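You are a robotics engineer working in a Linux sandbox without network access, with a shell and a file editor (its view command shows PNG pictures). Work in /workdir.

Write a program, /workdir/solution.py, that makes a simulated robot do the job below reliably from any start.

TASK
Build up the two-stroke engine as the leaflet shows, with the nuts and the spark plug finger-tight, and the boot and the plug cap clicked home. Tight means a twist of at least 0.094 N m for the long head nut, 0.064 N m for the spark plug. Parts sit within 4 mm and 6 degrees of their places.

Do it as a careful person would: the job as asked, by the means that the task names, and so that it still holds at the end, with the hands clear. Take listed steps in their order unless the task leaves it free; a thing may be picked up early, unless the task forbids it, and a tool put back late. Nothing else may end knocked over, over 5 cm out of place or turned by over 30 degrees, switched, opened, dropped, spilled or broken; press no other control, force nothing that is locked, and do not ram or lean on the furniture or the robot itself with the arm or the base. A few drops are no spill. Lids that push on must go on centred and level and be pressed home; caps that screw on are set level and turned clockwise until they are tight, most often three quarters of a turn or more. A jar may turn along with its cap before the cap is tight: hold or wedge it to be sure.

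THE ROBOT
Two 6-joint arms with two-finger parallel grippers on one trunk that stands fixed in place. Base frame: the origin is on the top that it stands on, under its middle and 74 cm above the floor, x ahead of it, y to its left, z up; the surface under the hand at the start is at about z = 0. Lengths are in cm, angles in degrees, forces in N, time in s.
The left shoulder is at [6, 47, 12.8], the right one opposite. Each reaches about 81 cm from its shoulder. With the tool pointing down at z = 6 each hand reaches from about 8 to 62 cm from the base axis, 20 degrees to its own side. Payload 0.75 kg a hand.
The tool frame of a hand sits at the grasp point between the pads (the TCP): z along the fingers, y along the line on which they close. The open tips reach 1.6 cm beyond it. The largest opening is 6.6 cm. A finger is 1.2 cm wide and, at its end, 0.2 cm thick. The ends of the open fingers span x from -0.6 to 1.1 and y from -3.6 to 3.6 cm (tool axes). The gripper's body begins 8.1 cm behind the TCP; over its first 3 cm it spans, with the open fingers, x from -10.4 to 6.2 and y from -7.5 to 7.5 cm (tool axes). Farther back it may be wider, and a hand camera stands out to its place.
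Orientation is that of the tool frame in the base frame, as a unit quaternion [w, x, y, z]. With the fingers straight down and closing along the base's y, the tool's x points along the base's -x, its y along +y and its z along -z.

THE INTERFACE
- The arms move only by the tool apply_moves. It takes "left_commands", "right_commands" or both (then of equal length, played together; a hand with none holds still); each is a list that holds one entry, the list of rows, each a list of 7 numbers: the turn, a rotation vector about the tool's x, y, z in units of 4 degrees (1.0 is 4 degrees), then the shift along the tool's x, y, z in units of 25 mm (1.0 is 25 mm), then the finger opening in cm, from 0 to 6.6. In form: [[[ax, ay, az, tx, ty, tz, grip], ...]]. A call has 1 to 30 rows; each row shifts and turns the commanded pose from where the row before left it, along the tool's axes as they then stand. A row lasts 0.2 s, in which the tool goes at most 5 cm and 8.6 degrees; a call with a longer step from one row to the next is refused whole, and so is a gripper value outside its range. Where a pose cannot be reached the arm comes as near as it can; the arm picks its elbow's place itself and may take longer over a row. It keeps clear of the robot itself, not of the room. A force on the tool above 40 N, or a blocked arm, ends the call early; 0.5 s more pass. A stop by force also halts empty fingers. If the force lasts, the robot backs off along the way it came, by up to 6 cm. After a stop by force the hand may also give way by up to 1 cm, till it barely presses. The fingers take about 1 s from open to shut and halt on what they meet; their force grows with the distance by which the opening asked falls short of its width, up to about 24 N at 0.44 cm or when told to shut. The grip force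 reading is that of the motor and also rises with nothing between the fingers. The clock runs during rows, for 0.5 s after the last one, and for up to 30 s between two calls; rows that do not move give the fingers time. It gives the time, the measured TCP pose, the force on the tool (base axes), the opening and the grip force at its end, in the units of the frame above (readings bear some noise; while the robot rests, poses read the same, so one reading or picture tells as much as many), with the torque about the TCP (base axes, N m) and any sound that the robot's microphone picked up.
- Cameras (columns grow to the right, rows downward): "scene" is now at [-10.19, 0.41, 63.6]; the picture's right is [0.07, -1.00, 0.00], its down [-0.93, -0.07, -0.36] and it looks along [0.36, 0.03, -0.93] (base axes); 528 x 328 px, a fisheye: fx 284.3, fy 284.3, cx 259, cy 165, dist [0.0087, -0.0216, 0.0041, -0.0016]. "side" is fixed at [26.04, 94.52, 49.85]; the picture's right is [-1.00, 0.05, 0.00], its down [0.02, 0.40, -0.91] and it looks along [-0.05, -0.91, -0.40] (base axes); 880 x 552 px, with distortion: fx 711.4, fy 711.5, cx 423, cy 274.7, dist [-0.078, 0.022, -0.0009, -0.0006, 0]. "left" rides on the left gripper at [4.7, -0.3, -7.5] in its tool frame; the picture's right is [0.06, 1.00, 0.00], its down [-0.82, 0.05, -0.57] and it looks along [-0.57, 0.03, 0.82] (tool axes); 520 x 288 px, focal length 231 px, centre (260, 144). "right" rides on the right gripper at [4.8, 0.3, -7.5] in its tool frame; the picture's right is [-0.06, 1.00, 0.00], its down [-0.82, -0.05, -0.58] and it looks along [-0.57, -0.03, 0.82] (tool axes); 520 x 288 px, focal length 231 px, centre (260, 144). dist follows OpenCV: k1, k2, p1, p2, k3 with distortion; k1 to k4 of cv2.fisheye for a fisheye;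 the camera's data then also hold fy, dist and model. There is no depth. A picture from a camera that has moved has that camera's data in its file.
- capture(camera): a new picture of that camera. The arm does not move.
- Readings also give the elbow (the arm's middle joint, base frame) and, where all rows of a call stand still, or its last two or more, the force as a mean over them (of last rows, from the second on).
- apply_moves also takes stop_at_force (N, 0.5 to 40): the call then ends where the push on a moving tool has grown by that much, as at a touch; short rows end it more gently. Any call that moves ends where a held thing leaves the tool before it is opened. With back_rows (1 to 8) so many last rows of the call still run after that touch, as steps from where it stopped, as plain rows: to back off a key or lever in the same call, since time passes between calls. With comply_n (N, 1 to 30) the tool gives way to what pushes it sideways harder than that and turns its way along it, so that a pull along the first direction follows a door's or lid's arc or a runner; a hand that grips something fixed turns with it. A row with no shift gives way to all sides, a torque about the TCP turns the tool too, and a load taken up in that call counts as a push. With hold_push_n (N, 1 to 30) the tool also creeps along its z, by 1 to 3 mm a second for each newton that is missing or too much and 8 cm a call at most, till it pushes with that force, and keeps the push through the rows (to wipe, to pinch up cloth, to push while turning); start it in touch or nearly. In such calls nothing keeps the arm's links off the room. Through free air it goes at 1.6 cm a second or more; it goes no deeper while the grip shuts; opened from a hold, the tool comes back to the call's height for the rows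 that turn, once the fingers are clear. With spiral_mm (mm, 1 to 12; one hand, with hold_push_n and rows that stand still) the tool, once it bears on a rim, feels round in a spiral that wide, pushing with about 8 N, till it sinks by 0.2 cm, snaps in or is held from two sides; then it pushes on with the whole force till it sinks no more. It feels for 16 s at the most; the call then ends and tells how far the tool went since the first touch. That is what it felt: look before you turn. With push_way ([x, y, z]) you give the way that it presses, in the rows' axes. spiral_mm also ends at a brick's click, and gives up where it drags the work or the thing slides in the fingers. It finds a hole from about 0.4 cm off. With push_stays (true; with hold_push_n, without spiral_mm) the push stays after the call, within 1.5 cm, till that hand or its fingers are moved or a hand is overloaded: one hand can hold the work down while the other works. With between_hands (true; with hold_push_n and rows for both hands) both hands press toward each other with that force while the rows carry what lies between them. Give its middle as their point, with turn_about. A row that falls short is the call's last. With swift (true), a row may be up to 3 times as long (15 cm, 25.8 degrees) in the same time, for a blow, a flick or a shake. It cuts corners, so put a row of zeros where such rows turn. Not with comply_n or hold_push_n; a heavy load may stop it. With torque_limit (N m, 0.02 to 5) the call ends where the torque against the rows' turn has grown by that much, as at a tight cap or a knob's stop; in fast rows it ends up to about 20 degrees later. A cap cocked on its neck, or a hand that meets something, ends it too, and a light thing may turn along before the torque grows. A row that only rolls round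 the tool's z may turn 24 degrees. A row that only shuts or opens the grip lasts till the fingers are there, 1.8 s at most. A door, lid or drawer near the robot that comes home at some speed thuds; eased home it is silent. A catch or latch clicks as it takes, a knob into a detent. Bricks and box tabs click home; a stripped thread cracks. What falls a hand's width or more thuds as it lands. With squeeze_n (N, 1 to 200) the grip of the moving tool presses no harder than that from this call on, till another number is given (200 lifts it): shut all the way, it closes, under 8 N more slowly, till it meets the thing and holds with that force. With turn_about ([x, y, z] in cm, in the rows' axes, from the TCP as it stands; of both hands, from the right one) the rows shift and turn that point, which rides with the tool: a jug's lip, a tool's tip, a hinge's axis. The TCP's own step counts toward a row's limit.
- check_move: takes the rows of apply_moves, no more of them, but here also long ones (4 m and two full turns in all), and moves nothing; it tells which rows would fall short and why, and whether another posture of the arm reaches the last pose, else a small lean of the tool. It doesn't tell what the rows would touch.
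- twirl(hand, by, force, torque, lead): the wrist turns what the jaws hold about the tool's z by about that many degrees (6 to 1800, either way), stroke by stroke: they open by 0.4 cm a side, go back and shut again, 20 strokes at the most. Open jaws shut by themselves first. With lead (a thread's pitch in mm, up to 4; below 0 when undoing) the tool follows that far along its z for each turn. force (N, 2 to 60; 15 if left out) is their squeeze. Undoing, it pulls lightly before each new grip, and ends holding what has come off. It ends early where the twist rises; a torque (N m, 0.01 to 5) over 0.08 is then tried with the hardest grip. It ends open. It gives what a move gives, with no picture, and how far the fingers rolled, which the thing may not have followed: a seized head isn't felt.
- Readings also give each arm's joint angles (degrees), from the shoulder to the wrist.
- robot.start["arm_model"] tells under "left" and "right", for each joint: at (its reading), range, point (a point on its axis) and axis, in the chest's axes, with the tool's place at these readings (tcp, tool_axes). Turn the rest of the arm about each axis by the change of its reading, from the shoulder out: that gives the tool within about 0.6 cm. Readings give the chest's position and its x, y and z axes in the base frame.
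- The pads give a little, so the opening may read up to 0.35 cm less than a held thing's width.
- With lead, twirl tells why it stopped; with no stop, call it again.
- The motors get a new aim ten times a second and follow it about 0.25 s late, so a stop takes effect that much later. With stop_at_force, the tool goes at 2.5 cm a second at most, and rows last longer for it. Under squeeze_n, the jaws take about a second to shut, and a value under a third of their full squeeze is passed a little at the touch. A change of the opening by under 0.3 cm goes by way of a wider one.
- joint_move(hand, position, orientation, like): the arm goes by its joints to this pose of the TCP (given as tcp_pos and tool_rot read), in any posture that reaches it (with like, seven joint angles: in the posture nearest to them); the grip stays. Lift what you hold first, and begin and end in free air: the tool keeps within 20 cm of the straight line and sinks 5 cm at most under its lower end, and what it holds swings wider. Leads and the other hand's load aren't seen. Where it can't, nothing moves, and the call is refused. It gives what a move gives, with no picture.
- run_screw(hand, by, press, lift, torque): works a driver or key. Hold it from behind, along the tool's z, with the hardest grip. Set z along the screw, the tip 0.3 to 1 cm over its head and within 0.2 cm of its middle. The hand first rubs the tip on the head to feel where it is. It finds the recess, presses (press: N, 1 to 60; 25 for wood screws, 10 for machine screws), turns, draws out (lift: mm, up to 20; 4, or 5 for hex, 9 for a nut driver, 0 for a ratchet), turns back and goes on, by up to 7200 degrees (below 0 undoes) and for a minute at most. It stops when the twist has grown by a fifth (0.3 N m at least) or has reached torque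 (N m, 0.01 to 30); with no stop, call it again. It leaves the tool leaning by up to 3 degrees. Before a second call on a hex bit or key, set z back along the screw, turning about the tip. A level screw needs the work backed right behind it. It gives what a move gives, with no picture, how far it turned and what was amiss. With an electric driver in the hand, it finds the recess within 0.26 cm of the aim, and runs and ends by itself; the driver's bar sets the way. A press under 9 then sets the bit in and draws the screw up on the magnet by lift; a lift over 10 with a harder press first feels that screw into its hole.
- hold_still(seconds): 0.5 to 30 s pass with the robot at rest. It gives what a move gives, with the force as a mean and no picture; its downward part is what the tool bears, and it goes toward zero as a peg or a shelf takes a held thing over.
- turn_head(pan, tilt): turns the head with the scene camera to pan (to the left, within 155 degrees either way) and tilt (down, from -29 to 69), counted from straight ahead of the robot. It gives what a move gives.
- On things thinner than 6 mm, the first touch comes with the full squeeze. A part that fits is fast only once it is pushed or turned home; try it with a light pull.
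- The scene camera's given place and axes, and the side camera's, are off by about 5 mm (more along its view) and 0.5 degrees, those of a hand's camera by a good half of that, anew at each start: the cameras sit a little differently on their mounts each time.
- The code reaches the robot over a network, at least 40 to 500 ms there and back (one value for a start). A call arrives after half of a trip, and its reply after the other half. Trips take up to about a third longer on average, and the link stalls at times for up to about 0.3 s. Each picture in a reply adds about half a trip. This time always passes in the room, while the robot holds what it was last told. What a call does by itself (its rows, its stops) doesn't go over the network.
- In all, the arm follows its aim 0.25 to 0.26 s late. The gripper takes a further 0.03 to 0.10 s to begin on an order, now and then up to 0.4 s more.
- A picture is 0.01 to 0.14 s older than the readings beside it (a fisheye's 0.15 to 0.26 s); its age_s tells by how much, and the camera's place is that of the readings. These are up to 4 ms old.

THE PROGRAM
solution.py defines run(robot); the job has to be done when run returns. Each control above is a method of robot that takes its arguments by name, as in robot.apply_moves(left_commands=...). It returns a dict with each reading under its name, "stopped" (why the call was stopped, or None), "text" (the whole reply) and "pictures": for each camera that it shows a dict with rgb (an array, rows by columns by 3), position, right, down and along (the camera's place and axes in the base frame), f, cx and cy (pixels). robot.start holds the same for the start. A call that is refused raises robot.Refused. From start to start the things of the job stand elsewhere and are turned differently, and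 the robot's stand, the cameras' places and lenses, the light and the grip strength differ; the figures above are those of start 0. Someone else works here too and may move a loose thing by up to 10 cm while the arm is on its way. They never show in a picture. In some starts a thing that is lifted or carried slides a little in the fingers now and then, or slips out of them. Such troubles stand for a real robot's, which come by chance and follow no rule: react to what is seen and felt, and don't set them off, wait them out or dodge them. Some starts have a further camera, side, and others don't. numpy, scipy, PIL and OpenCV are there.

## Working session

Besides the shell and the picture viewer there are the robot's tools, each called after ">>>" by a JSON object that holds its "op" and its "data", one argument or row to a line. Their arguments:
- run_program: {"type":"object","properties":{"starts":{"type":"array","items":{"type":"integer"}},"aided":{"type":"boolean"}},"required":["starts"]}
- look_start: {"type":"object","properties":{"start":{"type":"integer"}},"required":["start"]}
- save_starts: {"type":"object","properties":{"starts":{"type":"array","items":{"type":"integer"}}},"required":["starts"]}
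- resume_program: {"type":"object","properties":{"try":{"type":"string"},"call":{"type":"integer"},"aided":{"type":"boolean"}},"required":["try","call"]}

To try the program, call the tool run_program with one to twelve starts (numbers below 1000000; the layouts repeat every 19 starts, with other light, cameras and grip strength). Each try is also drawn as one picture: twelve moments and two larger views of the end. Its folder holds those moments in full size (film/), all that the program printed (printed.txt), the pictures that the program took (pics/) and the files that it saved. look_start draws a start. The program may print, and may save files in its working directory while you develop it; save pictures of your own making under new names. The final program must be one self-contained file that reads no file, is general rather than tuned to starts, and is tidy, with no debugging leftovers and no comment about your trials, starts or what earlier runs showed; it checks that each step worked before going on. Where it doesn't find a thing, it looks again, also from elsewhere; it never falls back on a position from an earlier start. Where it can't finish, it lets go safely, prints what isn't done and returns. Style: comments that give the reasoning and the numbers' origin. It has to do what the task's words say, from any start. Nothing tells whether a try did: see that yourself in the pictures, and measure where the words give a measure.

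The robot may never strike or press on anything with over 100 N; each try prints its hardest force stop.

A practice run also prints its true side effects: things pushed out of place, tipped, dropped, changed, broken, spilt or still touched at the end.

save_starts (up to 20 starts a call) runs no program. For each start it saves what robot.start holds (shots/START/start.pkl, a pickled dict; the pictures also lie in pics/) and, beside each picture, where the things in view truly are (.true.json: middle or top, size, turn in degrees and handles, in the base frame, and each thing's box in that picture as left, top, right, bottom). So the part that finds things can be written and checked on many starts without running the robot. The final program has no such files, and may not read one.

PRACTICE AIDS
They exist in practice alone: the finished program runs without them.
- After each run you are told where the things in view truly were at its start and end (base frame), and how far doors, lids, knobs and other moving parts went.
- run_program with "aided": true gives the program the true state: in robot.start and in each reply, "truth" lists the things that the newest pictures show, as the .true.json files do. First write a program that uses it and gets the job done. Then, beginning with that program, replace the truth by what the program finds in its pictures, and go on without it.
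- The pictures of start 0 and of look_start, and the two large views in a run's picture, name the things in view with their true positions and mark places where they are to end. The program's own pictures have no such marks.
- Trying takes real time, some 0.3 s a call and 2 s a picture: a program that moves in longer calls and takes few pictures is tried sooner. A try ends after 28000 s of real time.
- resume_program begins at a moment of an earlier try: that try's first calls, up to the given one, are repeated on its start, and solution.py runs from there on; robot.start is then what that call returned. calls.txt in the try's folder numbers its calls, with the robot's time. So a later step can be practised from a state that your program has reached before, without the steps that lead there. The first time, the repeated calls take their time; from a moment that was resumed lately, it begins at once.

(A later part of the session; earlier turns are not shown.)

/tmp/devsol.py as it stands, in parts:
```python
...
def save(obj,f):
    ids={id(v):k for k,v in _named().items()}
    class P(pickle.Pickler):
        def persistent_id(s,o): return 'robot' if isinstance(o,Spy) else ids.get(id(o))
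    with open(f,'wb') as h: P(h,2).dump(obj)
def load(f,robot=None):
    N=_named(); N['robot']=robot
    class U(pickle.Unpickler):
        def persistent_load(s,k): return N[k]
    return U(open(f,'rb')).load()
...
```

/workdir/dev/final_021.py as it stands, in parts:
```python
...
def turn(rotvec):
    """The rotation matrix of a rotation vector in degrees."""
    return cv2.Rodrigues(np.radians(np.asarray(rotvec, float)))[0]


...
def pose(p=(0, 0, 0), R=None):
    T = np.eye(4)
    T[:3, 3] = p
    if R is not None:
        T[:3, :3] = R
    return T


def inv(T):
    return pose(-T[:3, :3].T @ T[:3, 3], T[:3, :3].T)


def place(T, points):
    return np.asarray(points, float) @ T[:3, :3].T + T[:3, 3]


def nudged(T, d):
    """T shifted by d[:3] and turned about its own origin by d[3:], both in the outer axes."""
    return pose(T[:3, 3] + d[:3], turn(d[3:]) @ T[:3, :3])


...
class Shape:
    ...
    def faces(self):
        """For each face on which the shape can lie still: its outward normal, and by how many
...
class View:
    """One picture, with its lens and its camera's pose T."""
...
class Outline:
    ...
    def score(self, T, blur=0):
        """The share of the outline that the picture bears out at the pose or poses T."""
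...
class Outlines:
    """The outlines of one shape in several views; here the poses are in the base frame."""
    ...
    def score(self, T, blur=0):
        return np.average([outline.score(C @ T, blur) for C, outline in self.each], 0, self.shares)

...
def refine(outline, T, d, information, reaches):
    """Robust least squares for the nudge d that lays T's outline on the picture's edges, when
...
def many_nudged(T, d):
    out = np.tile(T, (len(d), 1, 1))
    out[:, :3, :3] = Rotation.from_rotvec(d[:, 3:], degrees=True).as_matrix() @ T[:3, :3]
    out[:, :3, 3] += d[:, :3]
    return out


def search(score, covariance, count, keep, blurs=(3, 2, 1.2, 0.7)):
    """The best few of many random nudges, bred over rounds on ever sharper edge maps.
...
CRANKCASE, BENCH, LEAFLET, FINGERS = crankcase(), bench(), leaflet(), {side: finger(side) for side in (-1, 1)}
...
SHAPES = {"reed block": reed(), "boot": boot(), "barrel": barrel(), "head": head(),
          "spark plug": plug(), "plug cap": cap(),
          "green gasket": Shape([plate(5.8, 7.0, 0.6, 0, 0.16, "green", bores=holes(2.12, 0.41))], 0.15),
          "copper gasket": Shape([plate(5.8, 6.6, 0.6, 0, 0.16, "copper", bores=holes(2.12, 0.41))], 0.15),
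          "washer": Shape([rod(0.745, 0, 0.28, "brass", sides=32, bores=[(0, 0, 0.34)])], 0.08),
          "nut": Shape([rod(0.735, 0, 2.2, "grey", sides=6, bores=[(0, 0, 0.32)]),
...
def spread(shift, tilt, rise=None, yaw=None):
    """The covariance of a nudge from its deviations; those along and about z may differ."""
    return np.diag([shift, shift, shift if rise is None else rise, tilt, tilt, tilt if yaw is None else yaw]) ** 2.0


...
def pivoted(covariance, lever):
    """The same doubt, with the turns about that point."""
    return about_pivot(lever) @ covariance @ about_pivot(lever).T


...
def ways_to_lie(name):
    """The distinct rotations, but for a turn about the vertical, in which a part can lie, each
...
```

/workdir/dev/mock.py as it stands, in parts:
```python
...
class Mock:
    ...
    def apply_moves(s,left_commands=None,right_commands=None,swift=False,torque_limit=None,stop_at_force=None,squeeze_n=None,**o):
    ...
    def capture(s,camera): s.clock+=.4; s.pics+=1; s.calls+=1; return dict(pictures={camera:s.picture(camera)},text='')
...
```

```bash
cd /workdir; sed -n 1,240p src/f_scene.py
```

```text
# ======================================================================================
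# The scene: looking at the things, and moving a hand among them without touching any.
# ======================================================================================

def hand_points():
    """Points on the gripper and a finger, each with the radius that covers the gaps between them."""
    def cover(solid, spacing, radius):
        points = solid.skin(spacing)
        return np.c_[points, np.full(len(points), radius)]
    body = [box(-1.8, 2.1, -7.6, 7.6, -10.3, -7.9, "grey"), box(-3.6, 3.2, -2.3, 2.3, -14, -9, "grey"),
            box(-11, -4, -2.7, 2.7, -14, -11.5, "grey"), box(-9.6, -7, -2.7, 2.7, -11.5, -9.9, "grey"),
            box(-3, 3, -3, 3, -22, -14, "grey")]
    body = [cover(solid, 1.6, 0.8) for solid in body] + [cover(box(2.5, 6.1, -0.9, 0.9, -9.2, -7.2, "grey"), 0.7, 0.3)]
    fine, coarse = cover(FINGERS[1].solids[0], 0.3, 0.1), cover(FINGERS[1].solids[0], 0.8, 0.3)
    return np.vstack(body), np.vstack([fine[fine[:, 2] > -0.2], coarse[coarse[:, 2] <= -0.2],
                                       cover(box(-2.5, 2.5, 0.6, 2.7, -7.5, -4.2, "grey"), 1.1, 0.5)])


BODY_POINTS, FINGER_POINTS = hand_points()


def hand_at(opening):
    finger = FINGER_POINTS + (0, opening / 2, 0, 0)
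    return np.vstack([BODY_POINTS, finger, finger * (1, -1, 1, 1)])


HAND_CORNERS = hand_at(2)[ConvexHull(hand_at(2)[:, :3]).vertices]

# The robot's own fixed parts: the head's mast on its foot, and each arm's base with its box behind.
MAST = Shape([rod(5.3, 0, 7, "grey", edged=False),
              Solid([(x - 0.16 * z, y, z) for z in (5, 50) for x, y in ring(3)], "grey")], 5)
ARM_BASE = Shape([rod(11.4, 0, 1.5, "grey", sides=8, phase=22.5), rod(7, 0, 8, "grey"),
                  rod(5, 8, 15, "grey"), box(-20, 0, -4.5, 4.5, 0, 5, "grey")], 5)


class Room:
    """The obstacles for one arm at one moment, leaving out some things and, if alone, the other arm."""

    def __init__(self, scene, arm, without=(), alone=False):
        self.arm, self.bench, self.rng = arm, inv(scene.bench.T), scene.rng
        other = scene.other(arm)
        clouds = [place(t.T, t.shape.skin(0.8 if t.shape is LEAFLET else 0.3)) for t in scene.things
                  if t not in (scene.bench, arm.load, *without)]
        wood = BENCH.skin(0.3)
        clouds += [place(scene.bench.T, wood[wood[:, 2] > 1]), MAST.skin(1.0)]
        clouds += [ARM_BASE.skin(1.0) + a.shoulder * (1, 1, 0) for a in (arm, other)]
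        self.tree = cKDTree(np.vstack(clouds))
        self.other = cKDTree(self.points(other, other.q[None], other.width, None)[0][0] + 1000 * alone * Z)

    @staticmethod
    def points(arm, q, opening, load):
        """Points on the forearm, the hand and what it holds (a shape and its pose), with their radii."""
        local = hand_at(opening)
        if load:
            skin = place(load[1], load[0].skin(0.7))
            local = np.vstack([local, np.c_[skin, np.full(len(skin), 0.2)]])
        T, elbow = forward(arm.shoulder, q + arm.errors.value)
        wrist = T[:, :3, 3] - HAND * T[:, :3, 2]
        forearm = elbow[:, None] + (wrist - elbow)[:, None] * np.linspace(0, 1, 13)[:, None]
        points = np.concatenate([local[:, :3] @ np.swapaxes(T[:, :3, :3], 1, 2) + T[:, None, :3, 3], forearm], 1)
        return place(arm.base.value, points), np.r_[local[:, 3], np.full(13, 3.8)]

    def clearance(self, q, opening, load=None, enough=2.5, higher=0, slim=1):
        """The gap between the arm and everything else at each of the joint angles q (n, 6),
        with the table taken to be so much higher, and the points' radii scaled by slim."""
        points, radii = self.points(self.arm, q, opening, load)
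        gap = np.empty(points.shape[:2])
        for part, radius in ((slice(None, -13), 0.8), (slice(-13, None), 3.8)):
            gap[:, part] = self.tree.query(points[:, part], distance_upper_bound=enough + radius)[0]
        on_bench = place(self.bench, points)
        beside = np.maximum(np.maximum(MAT_LOW - on_bench, on_bench - MAT_HIGH)[..., :2].max(-1), 0)
        over_mat = on_bench[..., 2] - MAT_HIGH[2]
        floor = np.minimum(on_bench[..., 2] - np.reshape(higher, (-1, 1)),
                           np.where(beside > 0, np.hypot(beside, np.maximum(over_mat, 0)), over_mat))
        # Walls and doors may stand close beside and behind the robot, so it keeps over its table.
        walls = np.minimum(66 - np.abs(points[..., 1]), points[..., 0] + 22)
        # The robot itself keeps a hand 8 to 9.5 cm off its own shoulder and the column below.
        column = points - self.arm.shoulder
        column[..., 2] = np.maximum(column[..., 2], 0)
        column = np.where(radii < 1, length(column) - 7.2 - 2.6 * slim, np.inf)
        gap = (np.min([gap, floor, walls, column], 0) - np.where(radii < 1, slim, 1) * radii).min(1)
        gap = np.min([gap] + [travel(q, aim) - 4 for aim in self.arm.barred], 0)
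        to_other_arm = self.other.query(points[:, ::5], distance_upper_bound=11)[0].min(1) - 8
        return np.minimum(np.minimum(gap, enough), to_other_arm)

    def way_out(self, opening):
        """How far the empty hand should draw back to have a cm to spare with the jaws at that opening."""
        arm, distances = self.arm, np.arange(7)
        q = np.array([arm.q] + [arm.joints(arm.within_reach(backed(arm.tool(), d))) for d in distances[1:]])
        now, then = self.clearance(q, arm.width), self.clearance(q, max(arm.width, opening), enough=1.3)
        possible = np.logical_and.accumulate((now > min(now[0], 0.6) - 0.2) & (leeway(q) > -3))
        return distances[np.argmax(np.where(possible, then, -np.inf))] * (then[0] < 1)

    def route(self, goal, margin):
        """Corners of a way in joint space to goal that keeps the margin, or None. Near its two
        ends it may come as close as they are. It tries straight, then over the top, then at random."""
        arm, rng = self.arm, self.rng
        load = arm.load and (arm.load.shape, arm.load.value)
        ends, opening = np.array([arm.q, goal]), max(arm.width, arm.grip)
        gaps = self.clearance(ends, opening, load, margin)

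        def free(a, b):
            q = np.linspace(a, b, 2 + int(travel(a, b) / 0.5))
            away = np.maximum(travel(q[:, None], ends) - 7, 0)
            need = np.minimum(margin, (gaps - 0.25 + 0.2 * away).min(1))
            # On the way it stays over the tallest part, since parts may not be where they were seen.
            higher = np.minimum(0.5 * away.min(1), 7)
            # The places that are checked lie as far apart as the gap that they need.
            places = np.unique(np.cumsum(0.5 / np.maximum(need, 0.5)).astype(int), return_index=True)[1]
            return all((self.clearance(q[some], opening, load, margin, higher[some]) >= need[some]).all()
                       for some in (places[i::4] for i in range(min(4, len(places)))))

        def lifted(q, height):
            higher = inverse(arm.shoulder, raised(forward(arm.shoulder, q)[0], height))
            return higher if leeway(higher) > 0 else np.clip(q - (0, 1.3 * height, 0, 0, 0, 0), JOINT_LOW, JOINT_HIGH)

        def shortened(way):
            if len(way) < 3:
                return way
            last = next(i for i in range(len(way) - 1, 0, -1) if i == 1 or free(way[0], way[i]))
            return way[:1] + shortened(way[last:])
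        if free(*ends):
            return list(ends)
        trees = [[[q]] for q in ends]
        for attempt in range(400):
            mine, theirs = trees[attempt % 2], trees[1 - attempt % 2]
            if attempt < 8:
                way, target = mine[-1], lifted(mine[0][0], 5 + 6 * (attempt // 2))
            else:
                target = ends[0] + rng.random() * (ends[1] - ends[0]) - (0, 15, 0, 0, 0, 0)
                target = np.clip(target + rng.normal(size=6) * (20, 25, 25, 20, 20, 25), JOINT_LOW, JOINT_HIGH)
                way = min(mine, key=lambda w: travel(w[-1], target))
                target = way[-1] + (target - way[-1]) * min(1, 30 / travel(way[-1], target))
            if free(way[-1], target):
                mine.append(way + [target])
                for meeting in sorted(theirs, key=lambda w: travel(w[-1], target))[:3]:
                    if free(target, meeting[-1]):
                        whole = mine[-1] + meeting[::-1]
                        return shortened(whole[::-1] if attempt % 2 else whole)
        return None


def travel(a, b):
    """About how many cm the hand moves between two sets of joint angles."""
    return length((a - b) * (0.9, 0.9, 0.7, 0.4, 0.45, 0.22))


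def slack_in_fingers(part):
    """The covariance of how a held part may have moved since it was last seen: it slides downward between
    the pads, swings about them, and rolls if it is round. The pick itself may have shifted it any way."""
    downward, fresh = part.hand.tool()[2, :3] * (1, 0, 1), part.hung is None
    before, part.hung = downward if fresh else part.hung, downward
    slack = np.diag([0.2, 0.02, 0.2, 0.7, 6, 1] if fresh else [0.05, 0.02, 0.05, 0.7, 4, 1]) ** 2
    slack[:3, :3] += 0.45 ** 2 * (np.outer(downward, downward) + np.outer(before, before)) / 2
    slack = pivoted(slack, PINCH - part.value[:3, 3])
    slack[3:, 3:] += np.outer(*[part.value[:3, 2]] * 2) * 10 ** 2 * (len(KINDS[part.name].turns) > 2)
    return slack


class Scene:
    def __init__(self, robot):
        self.robot, self.belief, self.things, self.rng = robot, Belief(), [], np.random.default_rng(0)
        self.arms = [Arm(robot, side, self.belief) for side in ("left", "right")]
        self.head = Unknown(self.belief, np.eye(4), spread(0.6, 0.5))    # the scene camera
        self.seeming = Unknown(self.belief, np.zeros(6), spread(0, 0))    # how far off a thing only looks
        self.bench = self.crankcase = None
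        self.margin = 5.0    # cm that the arms keep off things; less once they are calibrated
        self.mishaps = 0     # in the present step

    def other(self, arm):
        return self.arms[arm is self.arms[0]]

    def add(self, name, shape, T, covariance):
        self.things.append(Thing(self.belief, name, shape, T, covariance))
        return self.things[-1]

    def allow_for_creep(self):
        """Work on the engine may drag it within its stops, and the mat over the table, by a mm or two."""
        engine = [self.crankcase] + [t for t in self.things if t.built_in]
        self.belief.loosen_together(engine, spread(0.03, 0, 0, 0.1))
        self.belief.loosen_together(engine + [self.bench], spread(0.12, 0, 0, 0.15))

    def floor(self, points):
        """The height of the mat or the table under the points."""
        p = place(inv(self.bench.T), points)[..., :2]
        return self.bench.T[2, 3] + MAT_HIGH[2] * ((p > MAT_LOW[:2]) & (p < MAT_HIGH[:2])).all(-1)

    def move(self, arm, goal, opening=None, speed=4.5):
        """Take the arm round the obstacles to the joint angles goal, by up to speed cm a row."""
        if arm.adrift:
            arm.sync()
        room, opening = Room(self, arm), opening or arm.grip
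        # Quick moves stray by some mm, so fingers that are still close to something first back off slowly.
        for _ in range(0 if arm.load else 2):
            distance = room.way_out(opening)
            if distance:
                say('  back out',distance,room.clearance(arm.q[None],max(arm.width,opening)))
                arm.draw_back(distance)
        arm.grip = opening
        way = leeway(goal) > -3 and (room.route(goal, self.margin) or room.route(goal, 0.6 * self.margin))
        if not way:
            raise Trouble(f"the {arm.side} arm finds no way")
        path = []
        for a, b in zip(way, way[1:]):
            # Speed up and slow down within about three rows.
            count = 3 + int(max(travel(a, b) / speed, np.abs(a - b).max() / (4 * speed)))
            pace = np.minimum(np.minimum(np.arange(count), np.arange(count)[::-1]) + 0.5, 2.5).cumsum()
            path += list(a + np.outer(pace / pace[-1], b - a))
        arm.follow(path, swift=True)

    def parked(self, arm):
        return travel(arm.q, arm.joints(arm.parking)) < 8

    def park(self, arm):
        if not self.parked(arm):
            self.move(arm, arm.joints(arm.parking))

    def go(self, arm, T, opening=None, speed=4.5):
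        """Take the tool to the pose T. One arm works at a time, so the other is parked first."""
        self.park(self.other(arm))
        self.move(arm, arm.joints(T), opening, speed)

    def try_look(self, arm, T, wanted=None, fingers=False):
        """Go to T with open jaws and look. None if the arm does not get there: another place may do."""
        try:
            self.go(arm, T, WIDE)
        except Trouble as trouble:
            print(f"looking round: {trouble}")
            mishap(trouble)
            return None
        return self.look(arm, wanted, fingers)

    def overview(self):
        """A picture from the head, whose camera is off by about 5 mm and half a degree."""
        view = View(self.robot.capture(camera="scene")["pictures"]["scene"])
        self.head.reset(view.T, spread(0.6, 0.5))
        return view
```

```bash
cd /workdir; cat > /tmp/probe.py <<'E'
def run(robot):
    def show(r,tag):
        print(tag,{k:r[k] for k in ('right_tcp_pos','right_tool_rot','right_wrist_force','right_grip_width') if k in r},[ (t['name'],t['centre'],t['yaw'],t.get('tilt')) for t in r.get('truth',[]) if 'cylinder head' in t['name'] or 'leaflet' in t['name']])
    show(robot.start,'start')
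    for c in ('right','scene','side'):
        show(robot.capture(camera=c),c)
    for w in (6.1,5.7,5.2,4.5):
        show(robot.apply_moves(right_commands=[[[0,0,0,0,0,0,w]]*3]),w)
        show(robot.capture(camera='right'),'right')
E
cp /tmp/probe.py solution.py
```

```text
(no output)
```

>>> {"op": "resume_program", "data": {
  "try": "022_start247",
  "call": 243,
  "aided": true
}}

```text
start 247: the program ran to its end; ended at 553 s after 11 calls; force stops 0; side effects: te head is still touched; te leaflet is still touched; picture: runs/023_start247/film.png
truly, at the start (base frame, cm): green base gasket middle [13.5, 31.5, 2.0], turned -90.0 degrees; finned cylinder barrel middle [26.0, 19.7, 4.2], turned -90.0 degrees; copper head gasket middle [25.0, 31.5, 2.0], turned -90.0 degrees; cylinder head middle [33.9, -17.1, 2.2], turned 92.0 degrees; reed valve block middle [4.4, 19.1, 2.4], turned -33.0 degrees; long head nut middle [29.7, -5.3, 2.1], turned -34.0 degrees; long head nut middle [32.3, -33.6, 2.1], turned -29.0 degrees; long head nut middle [32.3, 1.4, 2.1], turned 21.0 degrees; long head nut middle [29.8, -45.1, 1.2], turned -26.0 degrees; spark plug middle [27.5, -22.0, 4.3], turned -5.0 degrees; red plug cap middle [24.9, -40.3, 2.7], turned -144.0 degrees; rubber inlet boot middle [36.4, 16.1, 1.6], turned 97.0 degrees; engine leaflet middle [48.9, -2.0, 13.3], turned -89.0 degrees; crankcase middle [19.5, 1.5, 11.5], turned -90.0 degrees; engine job board middle [20.5, 1.5, 1.8], turned -90.0 degrees
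truly, at the end (base frame, cm): finned cylinder barrel middle [19.5, 0.6, 14.7], turned -90.0 degrees; copper head gasket middle [19.5, 1.5, 18.1], turned -92.0 degrees; cylinder head middle [34.9, -17.3, 2.9], turned 90.0 degrees; reed valve block middle [19.5, 10.0, 8.7], turned -89.0 degrees; long head nut middle [29.7, -5.3, 2.1], turned -34.0 degrees; long head nut middle [32.3, 1.4, 2.1], turned 21.0 degrees; long head nut middle [29.8, -45.1, 1.2], turned -26.0 degrees; spark plug middle [27.5, -22.0, 4.3], turned -5.0 degrees; red plug cap middle [24.9, -40.3, 2.7], turned -144.0 degrees; rubber inlet boot middle [19.5, 10.0, 11.5], turned 44.0 degrees; engine leaflet middle [49.7, -2.0, 13.3], turned -88.0 degrees; engine job board middle [20.5, 1.5, 1.8], turned -90.0 degrees; crankcase middle [19.5, 1.5, 11.5], turned -90.0 degrees; door lever middle [51.5, 81.1, 28.1], turned to -0.0 degrees (shut 0.0, open 40.0)
truly, parts that move: oil drum pump crank turns from 0 (shut) to 340 (open) degrees: 0 at the start, 0 to 0 on the way, 0 at the end; door lever turns from 0 (shut) to 40 (open) degrees: -0 at the start, -0 to -0 on the way, -0 at the end
start {'right_tcp_pos': [34.06, -16.32, 3.4], 'right_tool_rot': [0.196, 0.718, -0.663, -0.076], 'right_wrist_force': [-8.6, -6.5, 5.3], 'right_grip_width': 6.61} [('cylinder head', [35.3, -17.3, 2.9], 95.0, 90), ('engine leaflet', [49.2, -1.9, 13.3], -89.0, 0)]
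right {} [('cylinder head', [35.3, -17.3, 2.9], 95.0, 90), ('engine leaflet', [49.2, -1.9, 13.3], -89.0, 0)]
scene {} [('cylinder head', [35.3, -17.3, 2.9], 95.0, 90), ('engine leaflet', [49.2, -1.9, 13.3], -89.0, 0)]
side {} [('cylinder head', [35.3, -17.3, 2.9], 95.0, 90), ('engine leaflet', [49.2, -1.9, 13.3], -89.0, 0)]
6.1 {'right_tcp_pos': [34.14, -16.29, 3.35], 'right_tool_rot': [0.194, 0.718, -0.664, -0.075], 'right_wrist_force': [0.4, 0.5, 5.7], 'right_grip_width': 6.09} [('cylinder head', [35.1, -17.3, 2.9], 92.0, 90), ('engine leaflet', [49.3, -1.9, 13.3], -89.0, 0)]
right {} [('cylinder head', [35.1, -17.3, 2.9], 92.0, 90), ('engine leaflet', [49.3, -1.9, 13.3], -89.0, 0)]
5.7 {'right_tcp_pos': [34.15, -16.3, 3.33], 'right_tool_rot': [0.194, 0.718, -0.664, -0.076], 'right_wrist_force': [-4.0, -2.4, 4.3], 'right_grip_width': 5.7} [('cylinder head', [34.9, -17.3, 2.9], 90.0, 90), ('engine leaflet', [49.3, -1.9, 13.3], -89.0, 0)]
right {} [('cylinder head', [34.9, -17.3, 2.9], 90.0, 90), ('engine leaflet', [49.3, -1.9, 13.3], -89.0, 0)]
5.2 {'right_tcp_pos': [34.33, -16.38, 3.27], 'right_tool_rot': [0.193, 0.718, -0.665, -0.075], 'right_wrist_force': [-5.9, -5.4, 2.5], 'right_grip_width': 5.23} [('cylinder head', [34.9, -17.3, 2.9], 90.0, 90), ('engine leaflet', [49.4, -1.9, 13.3], -88.0, 0)]
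right {} [('cylinder head', [34.9, -17.3, 2.9], 90.0, 90), ('engine leaflet', [49.4, -1.9, 13.3], -88.0, 0)]
4.5 {'right_tcp_pos': [34.68, -16.5, 3.2], 'right_tool_rot': [0.19, 0.716, -0.667, -0.074], 'right_wrist_force': [-1.0, -1.5, 1.9], 'right_grip_width': 4.54} [('cylinder head', [34.9, -17.3, 2.9], 90.0, 90), ('engine leaflet', [49.7, -2.0, 13.3], -88.0, 0)]
right {} [('cylinder head', [34.9, -17.3, 2.9], 90.0, 90), ('engine leaflet', [49.7, -2.0, 13.3], -88.0, 0)]
```

```bash
cd /workdir; cp dev/final_021.py solution.py; ls -t runs | head -3
```

```text
023_start247
022_start264
022_start262
```

```bash
cd /workdir; ls runs/023_start247/pics | grep png | tr '\n' ' '; python - <<'E'
from PIL import Image, ImageDraw
import glob,json
d='runs/023_start247/pics/'
fs=sorted(glob.glob(d+'*.png'))
r=[f for f in fs if 'right' in f][0]; s=[f for f in fs if 'side' in f][-1]; c=[f for f in fs if 'scene' in f][-1]
im=Image.new('RGB',(1560,900))
im.paste(Image.open('runs/022_start247/pics/282_right.png').resize((780,432),Image.LANCZOS),(0,0))
im.paste(Image.open(r).resize((780,432),Image.LANCZOS),(780,0))
im.paste(Image.open(s).crop((280,160,520,300)).resize((780,455),Image.LANCZOS),(0,440))
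im.paste(Image.open(c).crop((240,70,420,175)).resize((780,455),Image.LANCZOS),(780,440))
im.save('/tmp/p.png')
E
cat > /tmp/fit282.py <<'E'
exec(open('/workdir/dev/final_021.py').read())
import json
from PIL import Image
np.set_printoptions(suppress=True,precision=2,linewidth=160)
def V(f):
    j=json.load(open(f+'.json')); j['rgb']=np.array(Image.open(f+'.png').convert('RGB')); return View(j)
mount=pose((4.8,.3,-7.5),np.array([[-.06,1,0],[-.82,-.05,-.58],[-.57,-.03,.82]]).T)
import pickle
v0=V('/workdir/runs/023_start247/pics/'+sys.argv[1]) if False else None
sh=SHAPES['head']
for n in ('280','282'):
    v=V(f'/workdir/runs/022_start247/pics/{n}_right')
    T=pose((33.9,-17.1,2.2),turn(17*Y)@turn(2*Z))@pose(-sh.middle)
    fing=[(FINGERS[s],inv(mount)@pose(3.3*s*Y)) for s in(-1,1)]
    v.fingers=fing
    doubt=pivoted(spread(1.0,5,.8,5),T[:3,:3]@sh.middle)
    rough=Outlines([v],sh,T,[],200)
    st=search(lambda d,b:rough.score(many_nudged(T,d),b),doubt,6000,4)
    res=[]
    for d in st:
        fine=Outlines([v],sh,nudged(T,d),[],600); F=nudged(T,refine(fine,T,d,np.linalg.inv(doubt),(3,2,1.5))[0]); res.append((float(fine.score(F,.7)),F))
    s,F=max(res,key=lambda e:e[0]); H=mount@inv(v.T)@F
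    print(n,s,'cam',v.T[:3,3],'head in tool: middle',place(H,sh.middle),'axis',H[:3,2],'x',H[:3,0],'tool z',(v.T@inv(mount))[:3,2],'tool y',(v.T@inv(mount))[:3,1],'tcp',(v.T@inv(mount))[:3,3])
print([(R[2].round(2),round(t)) for R,t in ways_to_lie('head')], sh.middle)
E
python /tmp/fit282.py
```

```text
287_right.png 288_scene.png 289_side.png 291_right.png 293_right.png 295_right.png 297_right.png 280 0.6645857410211544 cam [ 36.99 -19.35  16.51] head in tool: middle [ 0.71 -0.83  6.39] axis [ 0.15 -0.01 -0.99] x [ 0. -1.  0.] tool z [-0.31 -0.16 -0.94] tool y [-0.95 -0.04  0.31] tcp [ 34.54 -15.78   8.73]
282 0.6604567907798242 cam [ 36.75 -19.8   13.07] head in tool: middle [ 0.78 -0.07  2.87] axis [ 0.15 -0.09 -0.99] x [-0.02 -1.    0.08] tool z [-0.3  -0.16 -0.95] tool y [-0.95 -0.04  0.3 ] tcp [ 34.39 -16.25   5.25]
[(array([0., 0., 1.]), 69), (array([ 0.,  0., -1.]), 59)] [0.  0.  1.4]
```

View /tmp/p.png

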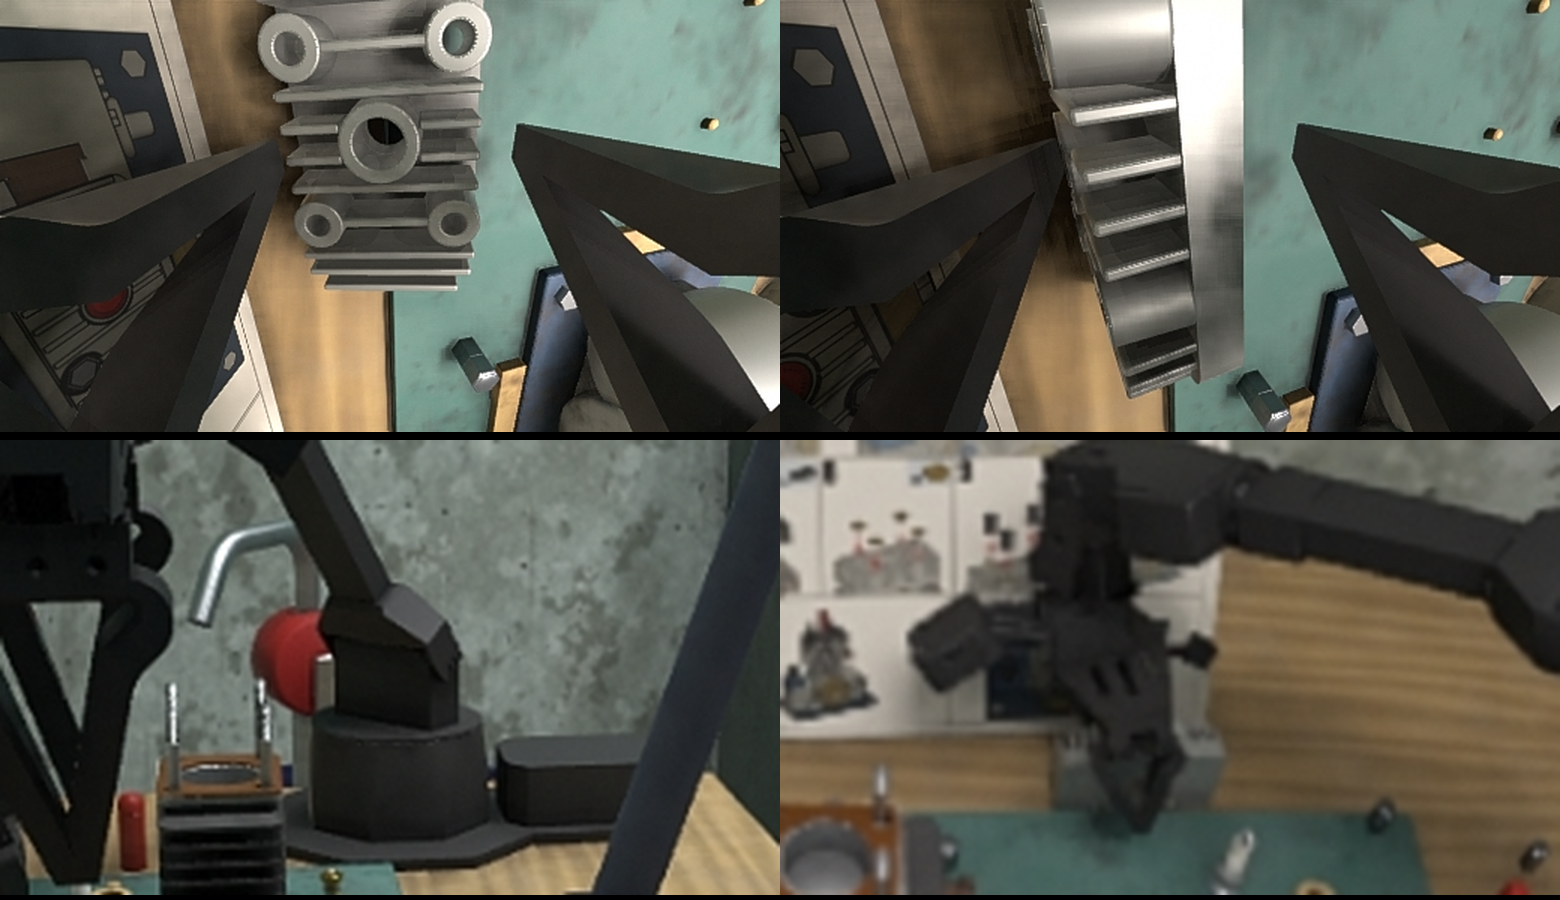

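```bash
cd /workdir; sed -n 200,255p src/a_geometry.py; grep -n "backed\|\.faces()" src/*.py; cat dev/ed.py; cat src/j_mating.py | sed -n 1,150p
```

```text
def rod(r, h0, h1, paint, at=(0, 0), **more):
    return lathe([(r, h0), (r, h1)], paint, at, **more)


class Shape:
    """Solids in one frame, with their edges sampled every step cm."""

    def __init__(self, solids, step=0.25):
        self.solids = solids
        rows = np.vstack([s.edges(step) for s in solids if s.edged])
        self.edge, self.tangent, self.n1, self.n2 = (rows[:, i:i + 3] for i in (0, 3, 6, 9))
        self.length = rows[:, 12]
        # Faces that meet at over 37 degrees show a crease; flatter edges show only as an outline.
        self.crease = (self.n1 * self.n2).sum(1) < 0.8
        self.points = np.vstack([s.points for s in solids])
        self.low, self.high = self.points.min(0), self.points.max(0)
        self.middle, self.radius = (self.low + self.high) / 2, length(self.high - self.low) / 2
        self.slim = self.high[2] > 2.5 * self.high[0]

    @functools.cache
    def skin(self, spacing):
        return thinned(np.vstack([s.skin(spacing) for s in self.solids]), spacing)

    @functools.cache
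    def faces(self):
        """For each face on which the shape can lie still: its outward normal, and by how many
        degrees the shape may be tipped before it falls over."""
        volumes = [s.hull.volume for s in self.solids]
        mass = np.average([(s.low + s.high) / 2 for s in self.solids], 0, volumes)
        planes, faces = np.unique(ConvexHull(self.points).equations.round(4), axis=0), []
        for *normal, d in planes:
            height = -(mass @ normal + d)
            inward = -(planes[:, :3] @ (mass + height * np.array(normal)) + planes[:, 3])
            slant = length(np.cross(planes[:, :3], normal))
            tip = np.degrees(np.arctan2((inward[slant > 0.01] / slant[slant > 0.01]).min(), height))
            faces += [(unit(np.array(normal)), tip)] * bool(tip > 0)
        return sorted(faces, key=lambda face: -face[1])

    def tree(self):
        return cKDTree(self.skin(0.3))

    def holds(self, point):
        return any((s.planes[:, :3] @ point + s.planes[:, 3]).max() < 0.3 for s in self.solids)

    def facing(self, eye):
        """The numbers of the edge samples that can show from eye (in the shape's frame)."""
        a, b = ((eye - self.edge) * self.n1).sum(1) > 0, ((eye - self.edge) * self.n2).sum(1) > 0
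        return np.nonzero((a != b) | (self.crease & a))[0]

    def entry(self, eye, rays):
        """The distance to the first solid on each ray."""
        near, depth = through_box(self.low, self.high, eye, rays), np.full(len(rays), np.inf)
        if len(near):
            depth[near] = np.min([s.entry(eye, rays[near]) for s in self.solids], 0)
        return depth
src/e_arm.py:66:def backed(T, distance):
src/e_arm.py:229:        self.line(self.within_reach(backed(self.tool(), distance)), 0.8, push=down(0))
src/f_scene.py:91:        q = np.array([arm.q] + [arm.joints(arm.within_reach(backed(arm.tool(), d))) for d in distances[1:]])
src/h_parts.py:25:    for normal, tip in sorted(SHAPES[name].faces(), key=lambda face: face[0][2] > -0.999):
src/i_hands.py:63:            self.way = [low, backed(low, 3), raised(tools, kind.entry + 1.5),
src/i_hands.py:72:            self.way = [tools, backed(tools, 1), backed(tools, 3), backed(tools, 6), raised(tools, 5)]
src/i_hands.py:216:    scene.go(arm, backed(planned, 6), move.take)
src/i_hands.py:231:            arm.line(backed(part.T @ move.grip, 2), 1.2)
src/j_mating.py:210:        scene.go(arm, arm.within_reach(backed(self.tools([self.at])[0], self.clear)), self.opening)
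def sub(f,a,b,n=1):
    p='/workdir/src/'+f; s=open(p).read(); assert s.count(a)>=1,(f,a); assert n!=1 or s.count(a)==1,(f,a,s.count(a)); open(p,'w').write(s.replace(a,b))
def between(f,a,b,new):
    p='/workdir/src/'+f; s=open(p).read(); i=s.index(a); j=s.index(b,i) if b else len(s); open(p,'w').write(s[:i]+new+s[j:])


# ======================================================================================
# Building a part in. The holes leave under a millimetre of play, about as much as the hand
# misses by, so a part is offered gently, and offered again if it does not go in.
# ======================================================================================

FIRST_TURN = 40    # degrees that a thread is started by before the hand lets go


class Mating:
    """Brings a held part onto its seat. seat() gives that pose, which gets better with each look."""

    def __init__(self, scene, part, seat, move):
        self.scene, self.part, self.arm, self.kind = scene, part, part.hand, KINDS[part.name]
        self.seat, self.turn, self.opening = seat, inv(seat()) @ move.goal, move.leave
        self.aside = np.zeros(6)
        self.tolerance = np.array([self.kind.play / 2] * 2 + [0.12, 0.8, 0.8, 0.5 if len(self.kind.turns) < 3 else 4])

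    def tool(self, height):
        return nudged(raised(self.seat() @ self.turn, height), self.aside) @ inv(self.part.value)

    def height(self):
        return (self.part.T - self.seat())[2, 3]

    def aim(self, height, failures):
        """Hold the part just over height. After two failures the aim spirals out from the middle, and from
        the first on it goes to and fro along the line of sight, where the part's place is least sure."""
        radius, sight = 0.035 * max(failures - 1, 0), unit(self.part.middle - self.arm.camera()[:3, 3])
        self.aside = radius * np.r_[turn(137.5 * failures * Z)[:, 0], 0, 0, 4 * (-1) ** failures]
        if self.part.shape.radius < SMALL:
            self.aside[:2] += 0.13 * (0, 1, -1, 2, -2, 0, 3, -3)[failures % 8] * sight[:2]
        self.arm.settle(self.tool(height + 0.3), self.part.value[:3, 3], self.tolerance)
        say('  aim',failures,-self.arm.gap(self.tool(height + 0.3), self.part.value[:3, 3]))

    def dip(self, height, push):
        """A short way down, by as few joints as will do."""
        tolerance = self.tolerance * (1, 1, 2, 1.5, 1.5, 1.5)
        self.arm.step(self.tool(height), self.part.value[:3, 3], tolerance, push=down(push))
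        # Nothing can hold it up over its entry. If it seems so, it has slid down in the fingers unseen.
        excess = self.height() - self.kind.entry
        if excess > 0.15 and self.part.shape.radius < SMALL:
            say('  slid unseen',excess)
            self.part.value = inv(self.arm.tool()) @ raised(self.part.T, -excess)

    def lift_off(self, height, failures):
        self.arm.line(self.tool(height + 0.4), 0.5, push=down(0))
        if failures % 2 == 0 or self.kind.pitch:
            self.part.loosen(spread(0.03, 1))
            watch(self.scene, self.part)

    def lower(self):
        """Down to where the part is let go; wherever it is held up on the way, it is offered anew."""
        kind, level, held_up, failures = self.kind, self.kind.entry, True, 0
        while failures < 14:
            if held_up:
                self.aim(level, failures)
            # The arm presses with about 8 N for each cm that it falls short, so it goes in short stages.
            bottom = max(level - (0.5 if held_up else 1.7), kind.let_go)
            for push in (0, min(2 + failures / 2, 8)):
                if held_up:
                    self.dip(bottom, push)
                else:
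                    self.arm.line(self.tool(bottom), 0.5, push=down(push))
                say('  lower',round(bottom,2),push,offset(self.part.T,self.seat()@self.turn))
                if self.height() < bottom + 0.2:
                    break
            level, held_up = min(self.height(), kind.entry), self.height() >= bottom + 0.2
            # If it keeps stopping just short, that is the seat and the height is misjudged.
            short = min(0.2 + 0.1 * failures, 0.5, (kind.entry - kind.let_go) / 2.5)
            if self.part.clicked or level < kind.let_go + short:
                return
            if held_up:
                failures += 1
                self.lift_off(level, failures)
            else:
                self.aside = np.zeros(6)
        raise Trouble("it does not go on")

    def click(self):
        """Press ever harder till the click is heard; that takes 3 to 10 N."""
        for push in (4, 7, 10, 14, 18):
            if not self.part.clicked and self.height() > -1:    # any deeper, it is sliding in the fingers
                self.arm.line(self.tool(min(self.height(), 0.1) - 0.3), 0.5, push=down(push))
                say('  press',push,offset(self.part.T,self.seat()@self.turn),self.part.clicked)
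        if not self.part.clicked:
            raise Trouble("it does not click home")

    def start_thread(self):
        """Set the part on, turn it a little, and try with a light pull whether the thread has caught."""
        arm, kind = self.arm, self.kind
        for failures in range(8):
            self.aim(kind.entry, failures)
            self.dip(kind.let_go - 0.15, 0)
            say('  set on',offset(self.part.T,self.seat()@self.turn))
            if self.height() < kind.let_go + 0.5:
                turns = np.linspace(0, FIRST_TURN, 9)[1:]
                arm.follow(arm.joints([screwed(arm.tool(), self.part.T[:3, 3], a) for a in turns]), push=down(4))
                before = self.height()
                arm.line(raised(arm.tool(), 0.5), 0.25, push=down(0))
                say('  pulled',round(before,2),round(self.height()-before,2))
                if self.height() < before + 0.13:    # a thread gives by half a millimetre at most
                    self.part.turned = FIRST_TURN
                    return
            self.lift_off(kind.entry, failures)
        raise Trouble("its thread does not catch")

    def run(self):
        scene, part, kind = self.scene, self.part, self.kind
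        scene.go(self.arm, self.tool(kind.entry + 1.5), speed=3)
        score = watch(scene, part)
        self.arm.line(self.tool(kind.entry + 0.5), 0.5)
        part.loosen(spread(0.02, 0.3))
        # Dark steel shows little of its outline against the engine's fins.
        if max(score, watch(scene, part)) < (0.12 if kind.pitch else 0.25):
            raise Trouble("how it lies in the fingers cannot be made out")
        if kind.pitch:
            self.start_thread()
            T = raised(spun(self.seat(), bearing((inv(self.seat()) @ part.T)[:, 0])), kind.let_go)
        else:
            self.lower()
            T = self.seat() @ self.turn
        if kind.clicks:
            self.click()
        part.built_in = True
        let_go(part, T, spread(0.06, 0.5, 0.05, 1), self.opening)


def check_seated(scene, arm, part, seat):
    """See that a part sits at its seat, within three quarters of the task's 4 mm and 6 degrees."""
    kind = KINDS[part.name]
    slack, over = spread(0.15, 3, 0.4, 15 if kind.pitch else 2), kind.let_go * bool(kind.pitch)

    def sits():
        gap = inv(seat()) @ part.T
        askew = min(abs((bearing(gap[:, 0]) - yaw + 180) % 360 - 180) for yaw in kind.turns) * (len(kind.turns) < 3)
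        say('  seated',gap[:3,3],round(angle(gap[:3,2],Z),1),round(askew,1),tru(part))
        return length(gap[:2, 3]) < 0.3 and gap[2, 3] < over + 0.3 and max(angle(gap[:3, 2], Z), askew) < 4.5
    view = make_out(scene, arm, part, slack, 0.3)
    # A gasket that hangs on the studs is taken down by the next part; a click or a thread is proof enough.
    if not ("gasket" in part.name and (arm or view) or part.clicked or part.turned):
        if view is None:
            scene.things.remove(part)
            raise Trouble("it is not at its seat")
        if part.name == "barrel":
            find_stub(scene, part)
        if not sits():
            make_out(scene, None, part, slack, 0.3, [view])    # one view can mislead
        if kind.clicks or not sits():
            part.built_in = False
```

```bash
cd /workdir; cat src/g_finding.py; python - <<'E'
exec(open('/workdir/dev/final_021.py').read())
np.set_printoptions(suppress=True,precision=3,linewidth=160)
for n in ('head','barrel','reed block'):
    print(n,[(f.round(3).tolist(),round(t,1)) for f,t in SHAPES[n].faces()])
E
```

```text
# ======================================================================================
# Finding the engine, calibrating the arms on it, and looking over the table.
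# ======================================================================================

def slid_to_fit(view, shape, T, span, step):
    """The pose that the view bears out best when T slides by up to span (x, y) and turns a little."""
    outline = Outline(view, shape, inv(view.T) @ T, limit=150)
    shifts = itertools.product(*(np.arange(-s, s + step / 2, step) for s in span), np.arange(-12, 13, 2))
    poses = many_nudged(T, np.array([(x, y, 0, 0, 0, yaw) for x, y, yaw in shifts]))
    scores = [outline.score(inv(view.T) @ some, 2) for some in np.array_split(poses, 20)]
    return poses[np.argmax(np.concatenate(scores))]


def find_engine(scene):
    """Find the mat with the crankcase on it, and the leaflet, in a picture from the head."""
    for pan, tilt in ((0, 58), (15, 50), (-15, 66)):
        scene.robot.turn_head(pan=pan, tilt=tilt)
        view, scene.things = scene.overview(), []
        T = slid_to_fit(view, BENCH, pose((28, 0, 0)), (18, 15), 1.0)
        scene.bench = scene.add("bench", BENCH, T, spread(1, 0.01, 0.01, 1.5))
        scene.measure(view, BENCH, lambda: inv(scene.head.value) @ scene.bench.T, [scene.bench, scene.head], [])
        view.T = scene.head.value
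        scene.crankcase = scene.add("crankcase", CRANKCASE, scene.bench.T, spread(0.5, 0.05, 0.02, 0.5))
        T = slid_to_fit(view, LEAFLET, scene.bench.T @ pose((22, 0, 0)), (8, 16), 1.0)
        leaflet = scene.add("leaflet", LEAFLET, T, spread(1, 0.1, 0.05, 2))
        scene.study(view, None, {leaflet: None})
        if min(view.scores[t] for t in scene.things) > 0.3:
            return view
    raise Trouble("the engine is not to be seen")


def viewpoint(target, heading, tilt, distance):
    """The tool's pose for a look at target. The line of sight is 26 degrees off the fingers,
    which puts the target just between their tips."""
    R = turn(heading * Z) @ turn(-tilt * Y) @ DOWN
    return pose(target - R @ (turn(-26 * Y) @ Z * distance + (4.75, 0, -7.5)), R)


def calibrate(scene, arm):
    """Look at the crankcase from postures that differ in every joint, which tells their errors apart."""
    target, views = place(scene.bench.T, 8 * Z), []
    heading = bearing(target - arm.shoulder)
    for aside, tilt, distance in ((0, 10, 34), (35, 10, 30), (-35, 10, 30), (10, 35, 26), (-140, -25, 28),
                                  (0, 25, 34), (70, 0, 32), (-70, 0, 32)):
        T = viewpoint(target, heading + np.sign(heading) * aside, tilt, distance)
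        q = arm.joints(T)
        if len(views) < 5 and leeway(q) > 0 and Room(scene, arm, alone=True).clearance(q[None], WIDE)[0] > 2:
            view = scene.try_look(arm, T, fingers=True)
            views += [view] if view and view.scores[scene.crankcase] > 0.25 else []
    if len(views) < 3:
        raise Trouble(f"the {arm.side} hand's camera does not make out the crankcase")
    return views


def table_points(scene, spacing):
    """Points just over the mat and the table, as far as the hands reach, that nothing known covers."""
    grid = np.meshgrid(np.arange(-4, 62, spacing), np.arange(-56, 56, spacing), [0.0], indexing="ij")
    p = np.stack(grid, -1).reshape(-1, 3)
    p[:, 2] = scene.floor(p) + 0.5
    free = (length(p[:, :2]) > 5.5) & (p[:, 0] < scene.bench.T[0, 3] + TABLE[0] - 2)
    for arm in scene.arms:
        free &= length((p - arm.shoulder)[:, :2]) > 9
    for thing in scene.things:
        if thing.shape in (CRANKCASE, LEAFLET):
            local = place(inv(thing.T), p)[:, :2]
            free &= ~((local > thing.shape.low[:2] + 0.5) & (local < thing.shape.high[:2] - 0.5)).all(1)
    return p, free


def sight_lines(scene, lens, camera, fingers, points, within, steep=0.55):
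    """The directions to those of the points that a camera has in plain view; zero for the others."""
    Q = place(inv(camera), points)
    clear = (Q[:, 2] > 1) & lens.inside(lens.project(Q), 12) & (length(Q) < within)
    tall = [(t.shape, inv(camera) @ t.T) for t in scene.things
            if t.built_in or t.name in ("crankcase", "leaflet", "barrel") and not t.hand]
    for shape, T in fingers + tall + [(MAST, inv(camera))]:
        back = inv(T)
        clear[clear] = shape.entry(back[:3, 3], Q[clear] @ back[:3, :3].T) > 0.99
    lines = unit(points - camera[:3, 3])
    return lines * (clear & (lines[:, 2] < -steep))[:, None]


def tour(scene, points, views, sides, distance, most, wanted=None):
    """Take a hand's camera to the viewpoints that add most to the views, one after the other, till
    the points have been seen from that many sides. Yields the view from each."""
    rng, within = scene.rng, 1.5 * distance
    seen = [sight_lines(scene, v, scene.bench.T @ v.on_bench, v.fingers, points, within) for v in views]

    def new_side(lines, earlier):
        return lines.any(1) & np.all([(lines * other).sum(1) < 0.94 for other in earlier] or True, axis=0)
    count = np.sum([new_side(lines, seen[:i]) for i, lines in enumerate(seen)] or [np.zeros(len(points))], axis=0)
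    options = []
    for arm in scene.arms if (count < sides).any() else ():
        jaws = [(FINGERS[side], inv(arm.mount.value) @ pose((0, side * WIDE / 2, 0))) for side in FINGERS]
        tools = np.array([viewpoint(p, rng.uniform(0, 360), rng.uniform(-45, 20), distance)
                          for p in points[rng.integers(len(points), size=300)]])
        q, room = arm.joints(tools), Room(scene, arm, alone=True)
        for i in np.nonzero(leeway(q) > 3)[0][:70]:
            if room.clearance(q[i][None], WIDE, enough=3)[0] >= 2.5:
                lines = sight_lines(scene, arm.lens, tools[i] @ arm.mount.value, jaws, points, within)
                options.append((arm, q[i], tools[i], lines))
    for _ in range(min(most, len(options))):
        gains = np.array([new_side(lines, seen) @ (0.6 ** count * (count < sides)) for *_, lines in options])
        unparked = {arm: travel(arm.q, arm.joints(arm.parking)) for arm in scene.arms}
        best = np.argmax(gains / [80 + travel(arm.q, q) + unparked[scene.other(arm)] for arm, q, *_ in options])
        if gains[best] < 0.2 * len(points) / max(most, 8):
            return
        arm, _, T, lines = options.pop(best)
        view = scene.try_look(arm, T, wanted)
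        if view:
            yield view
            count = count + new_side(lines, seen)
            seen.append(lines)


def survey(scene, points, views, sides=3, distance=33, most=8):
    """The views, and as many more as it takes to see the points well."""
    return views + list(tour(scene, points, views, sides, distance, most))
head [([0.0, -0.0, -1.0], np.float64(69.2)), ([-0.0, 0.0, 1.0], np.float64(59.5)), ([-0.0, -0.999, 0.047], np.float64(2.6)), ([0.0, 0.999, 0.047], np.float64(2.6)), ([-1.0, 0.0, -0.023], np.float64(1.6)), ([1.0, -0.0, -0.023], np.float64(1.6)), ([-0.451, -0.885, -0.118], np.float64(0.4)), ([-0.451, 0.885, -0.118], np.float64(0.4)), ([0.451, -0.885, -0.118], np.float64(0.4)), ([0.451, 0.885, -0.118], np.float64(0.4)), ([-0.0, -1.0, -0.0], np.float64(0.1)), ([0.0, 1.0, 0.0], np.float64(0.1))]
barrel [([-1.0, -0.0, 0.0], np.float64(47.7)), ([1.0, -0.0, -0.0], np.float64(47.7)), ([0.0, 0.0, -1.0], np.float64(42.3)), ([-0.0, 0.0, 1.0], np.float64(40.4)), ([-0.0, 1.0, -0.0], np.float64(20.3)), ([-0.0, -1.0, -0.0], np.float64(3.2))]
reed block [([-0.0, -0.778, -0.628], np.float64(37.4)), ([0.0, 0.778, -0.628], np.float64(37.4)), ([0.0, -0.0, 1.0], np.float64(20.1)), ([-0.952, 0.0, -0.305], np.float64(16.2)), ([0.952, -0.0, -0.305], np.float64(16.2)), ([-0.74, -0.0, 0.672], np.float64(15.6)), ([0.74, 0.0, 0.672], np.float64(15.6)), ([0.0, -0.71, 0.704], np.float64(13.1)), ([-0.0, 0.71, 0.704], np.float64(13.1)), ([-0.0, -0.0, -1.0], np.float64(4.3)), ([-1.0, -0.0, -0.0], np.float64(1.6)), ([1.0, 0.0, 0.0], np.float64(1.6)), ([0.0, -1.0, 0.0], np.float64(1.5)), ([-0.0, 1.0, -0.0], np.float64(1.5)), ([-0.312, -0.407, 0.858], np.float64(1.5)), ([-0.312, 0.407, 0.858], np.float64(1.5)), ([0.312, -0.407, 0.858], np.float64(1.5)), ([0.312, 0.407, 0.858],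 np.float64(1.5)), ([-0.41, -0.314, 0.856], np.float64(1.0)), ([-0.41, 0.314, 0.856], np.float64(1.0)), ([0.41, -0.314, 0.856], np.float64(1.0)), ([0.41, 0.314, 0.856], np.float64(1.0))]
```

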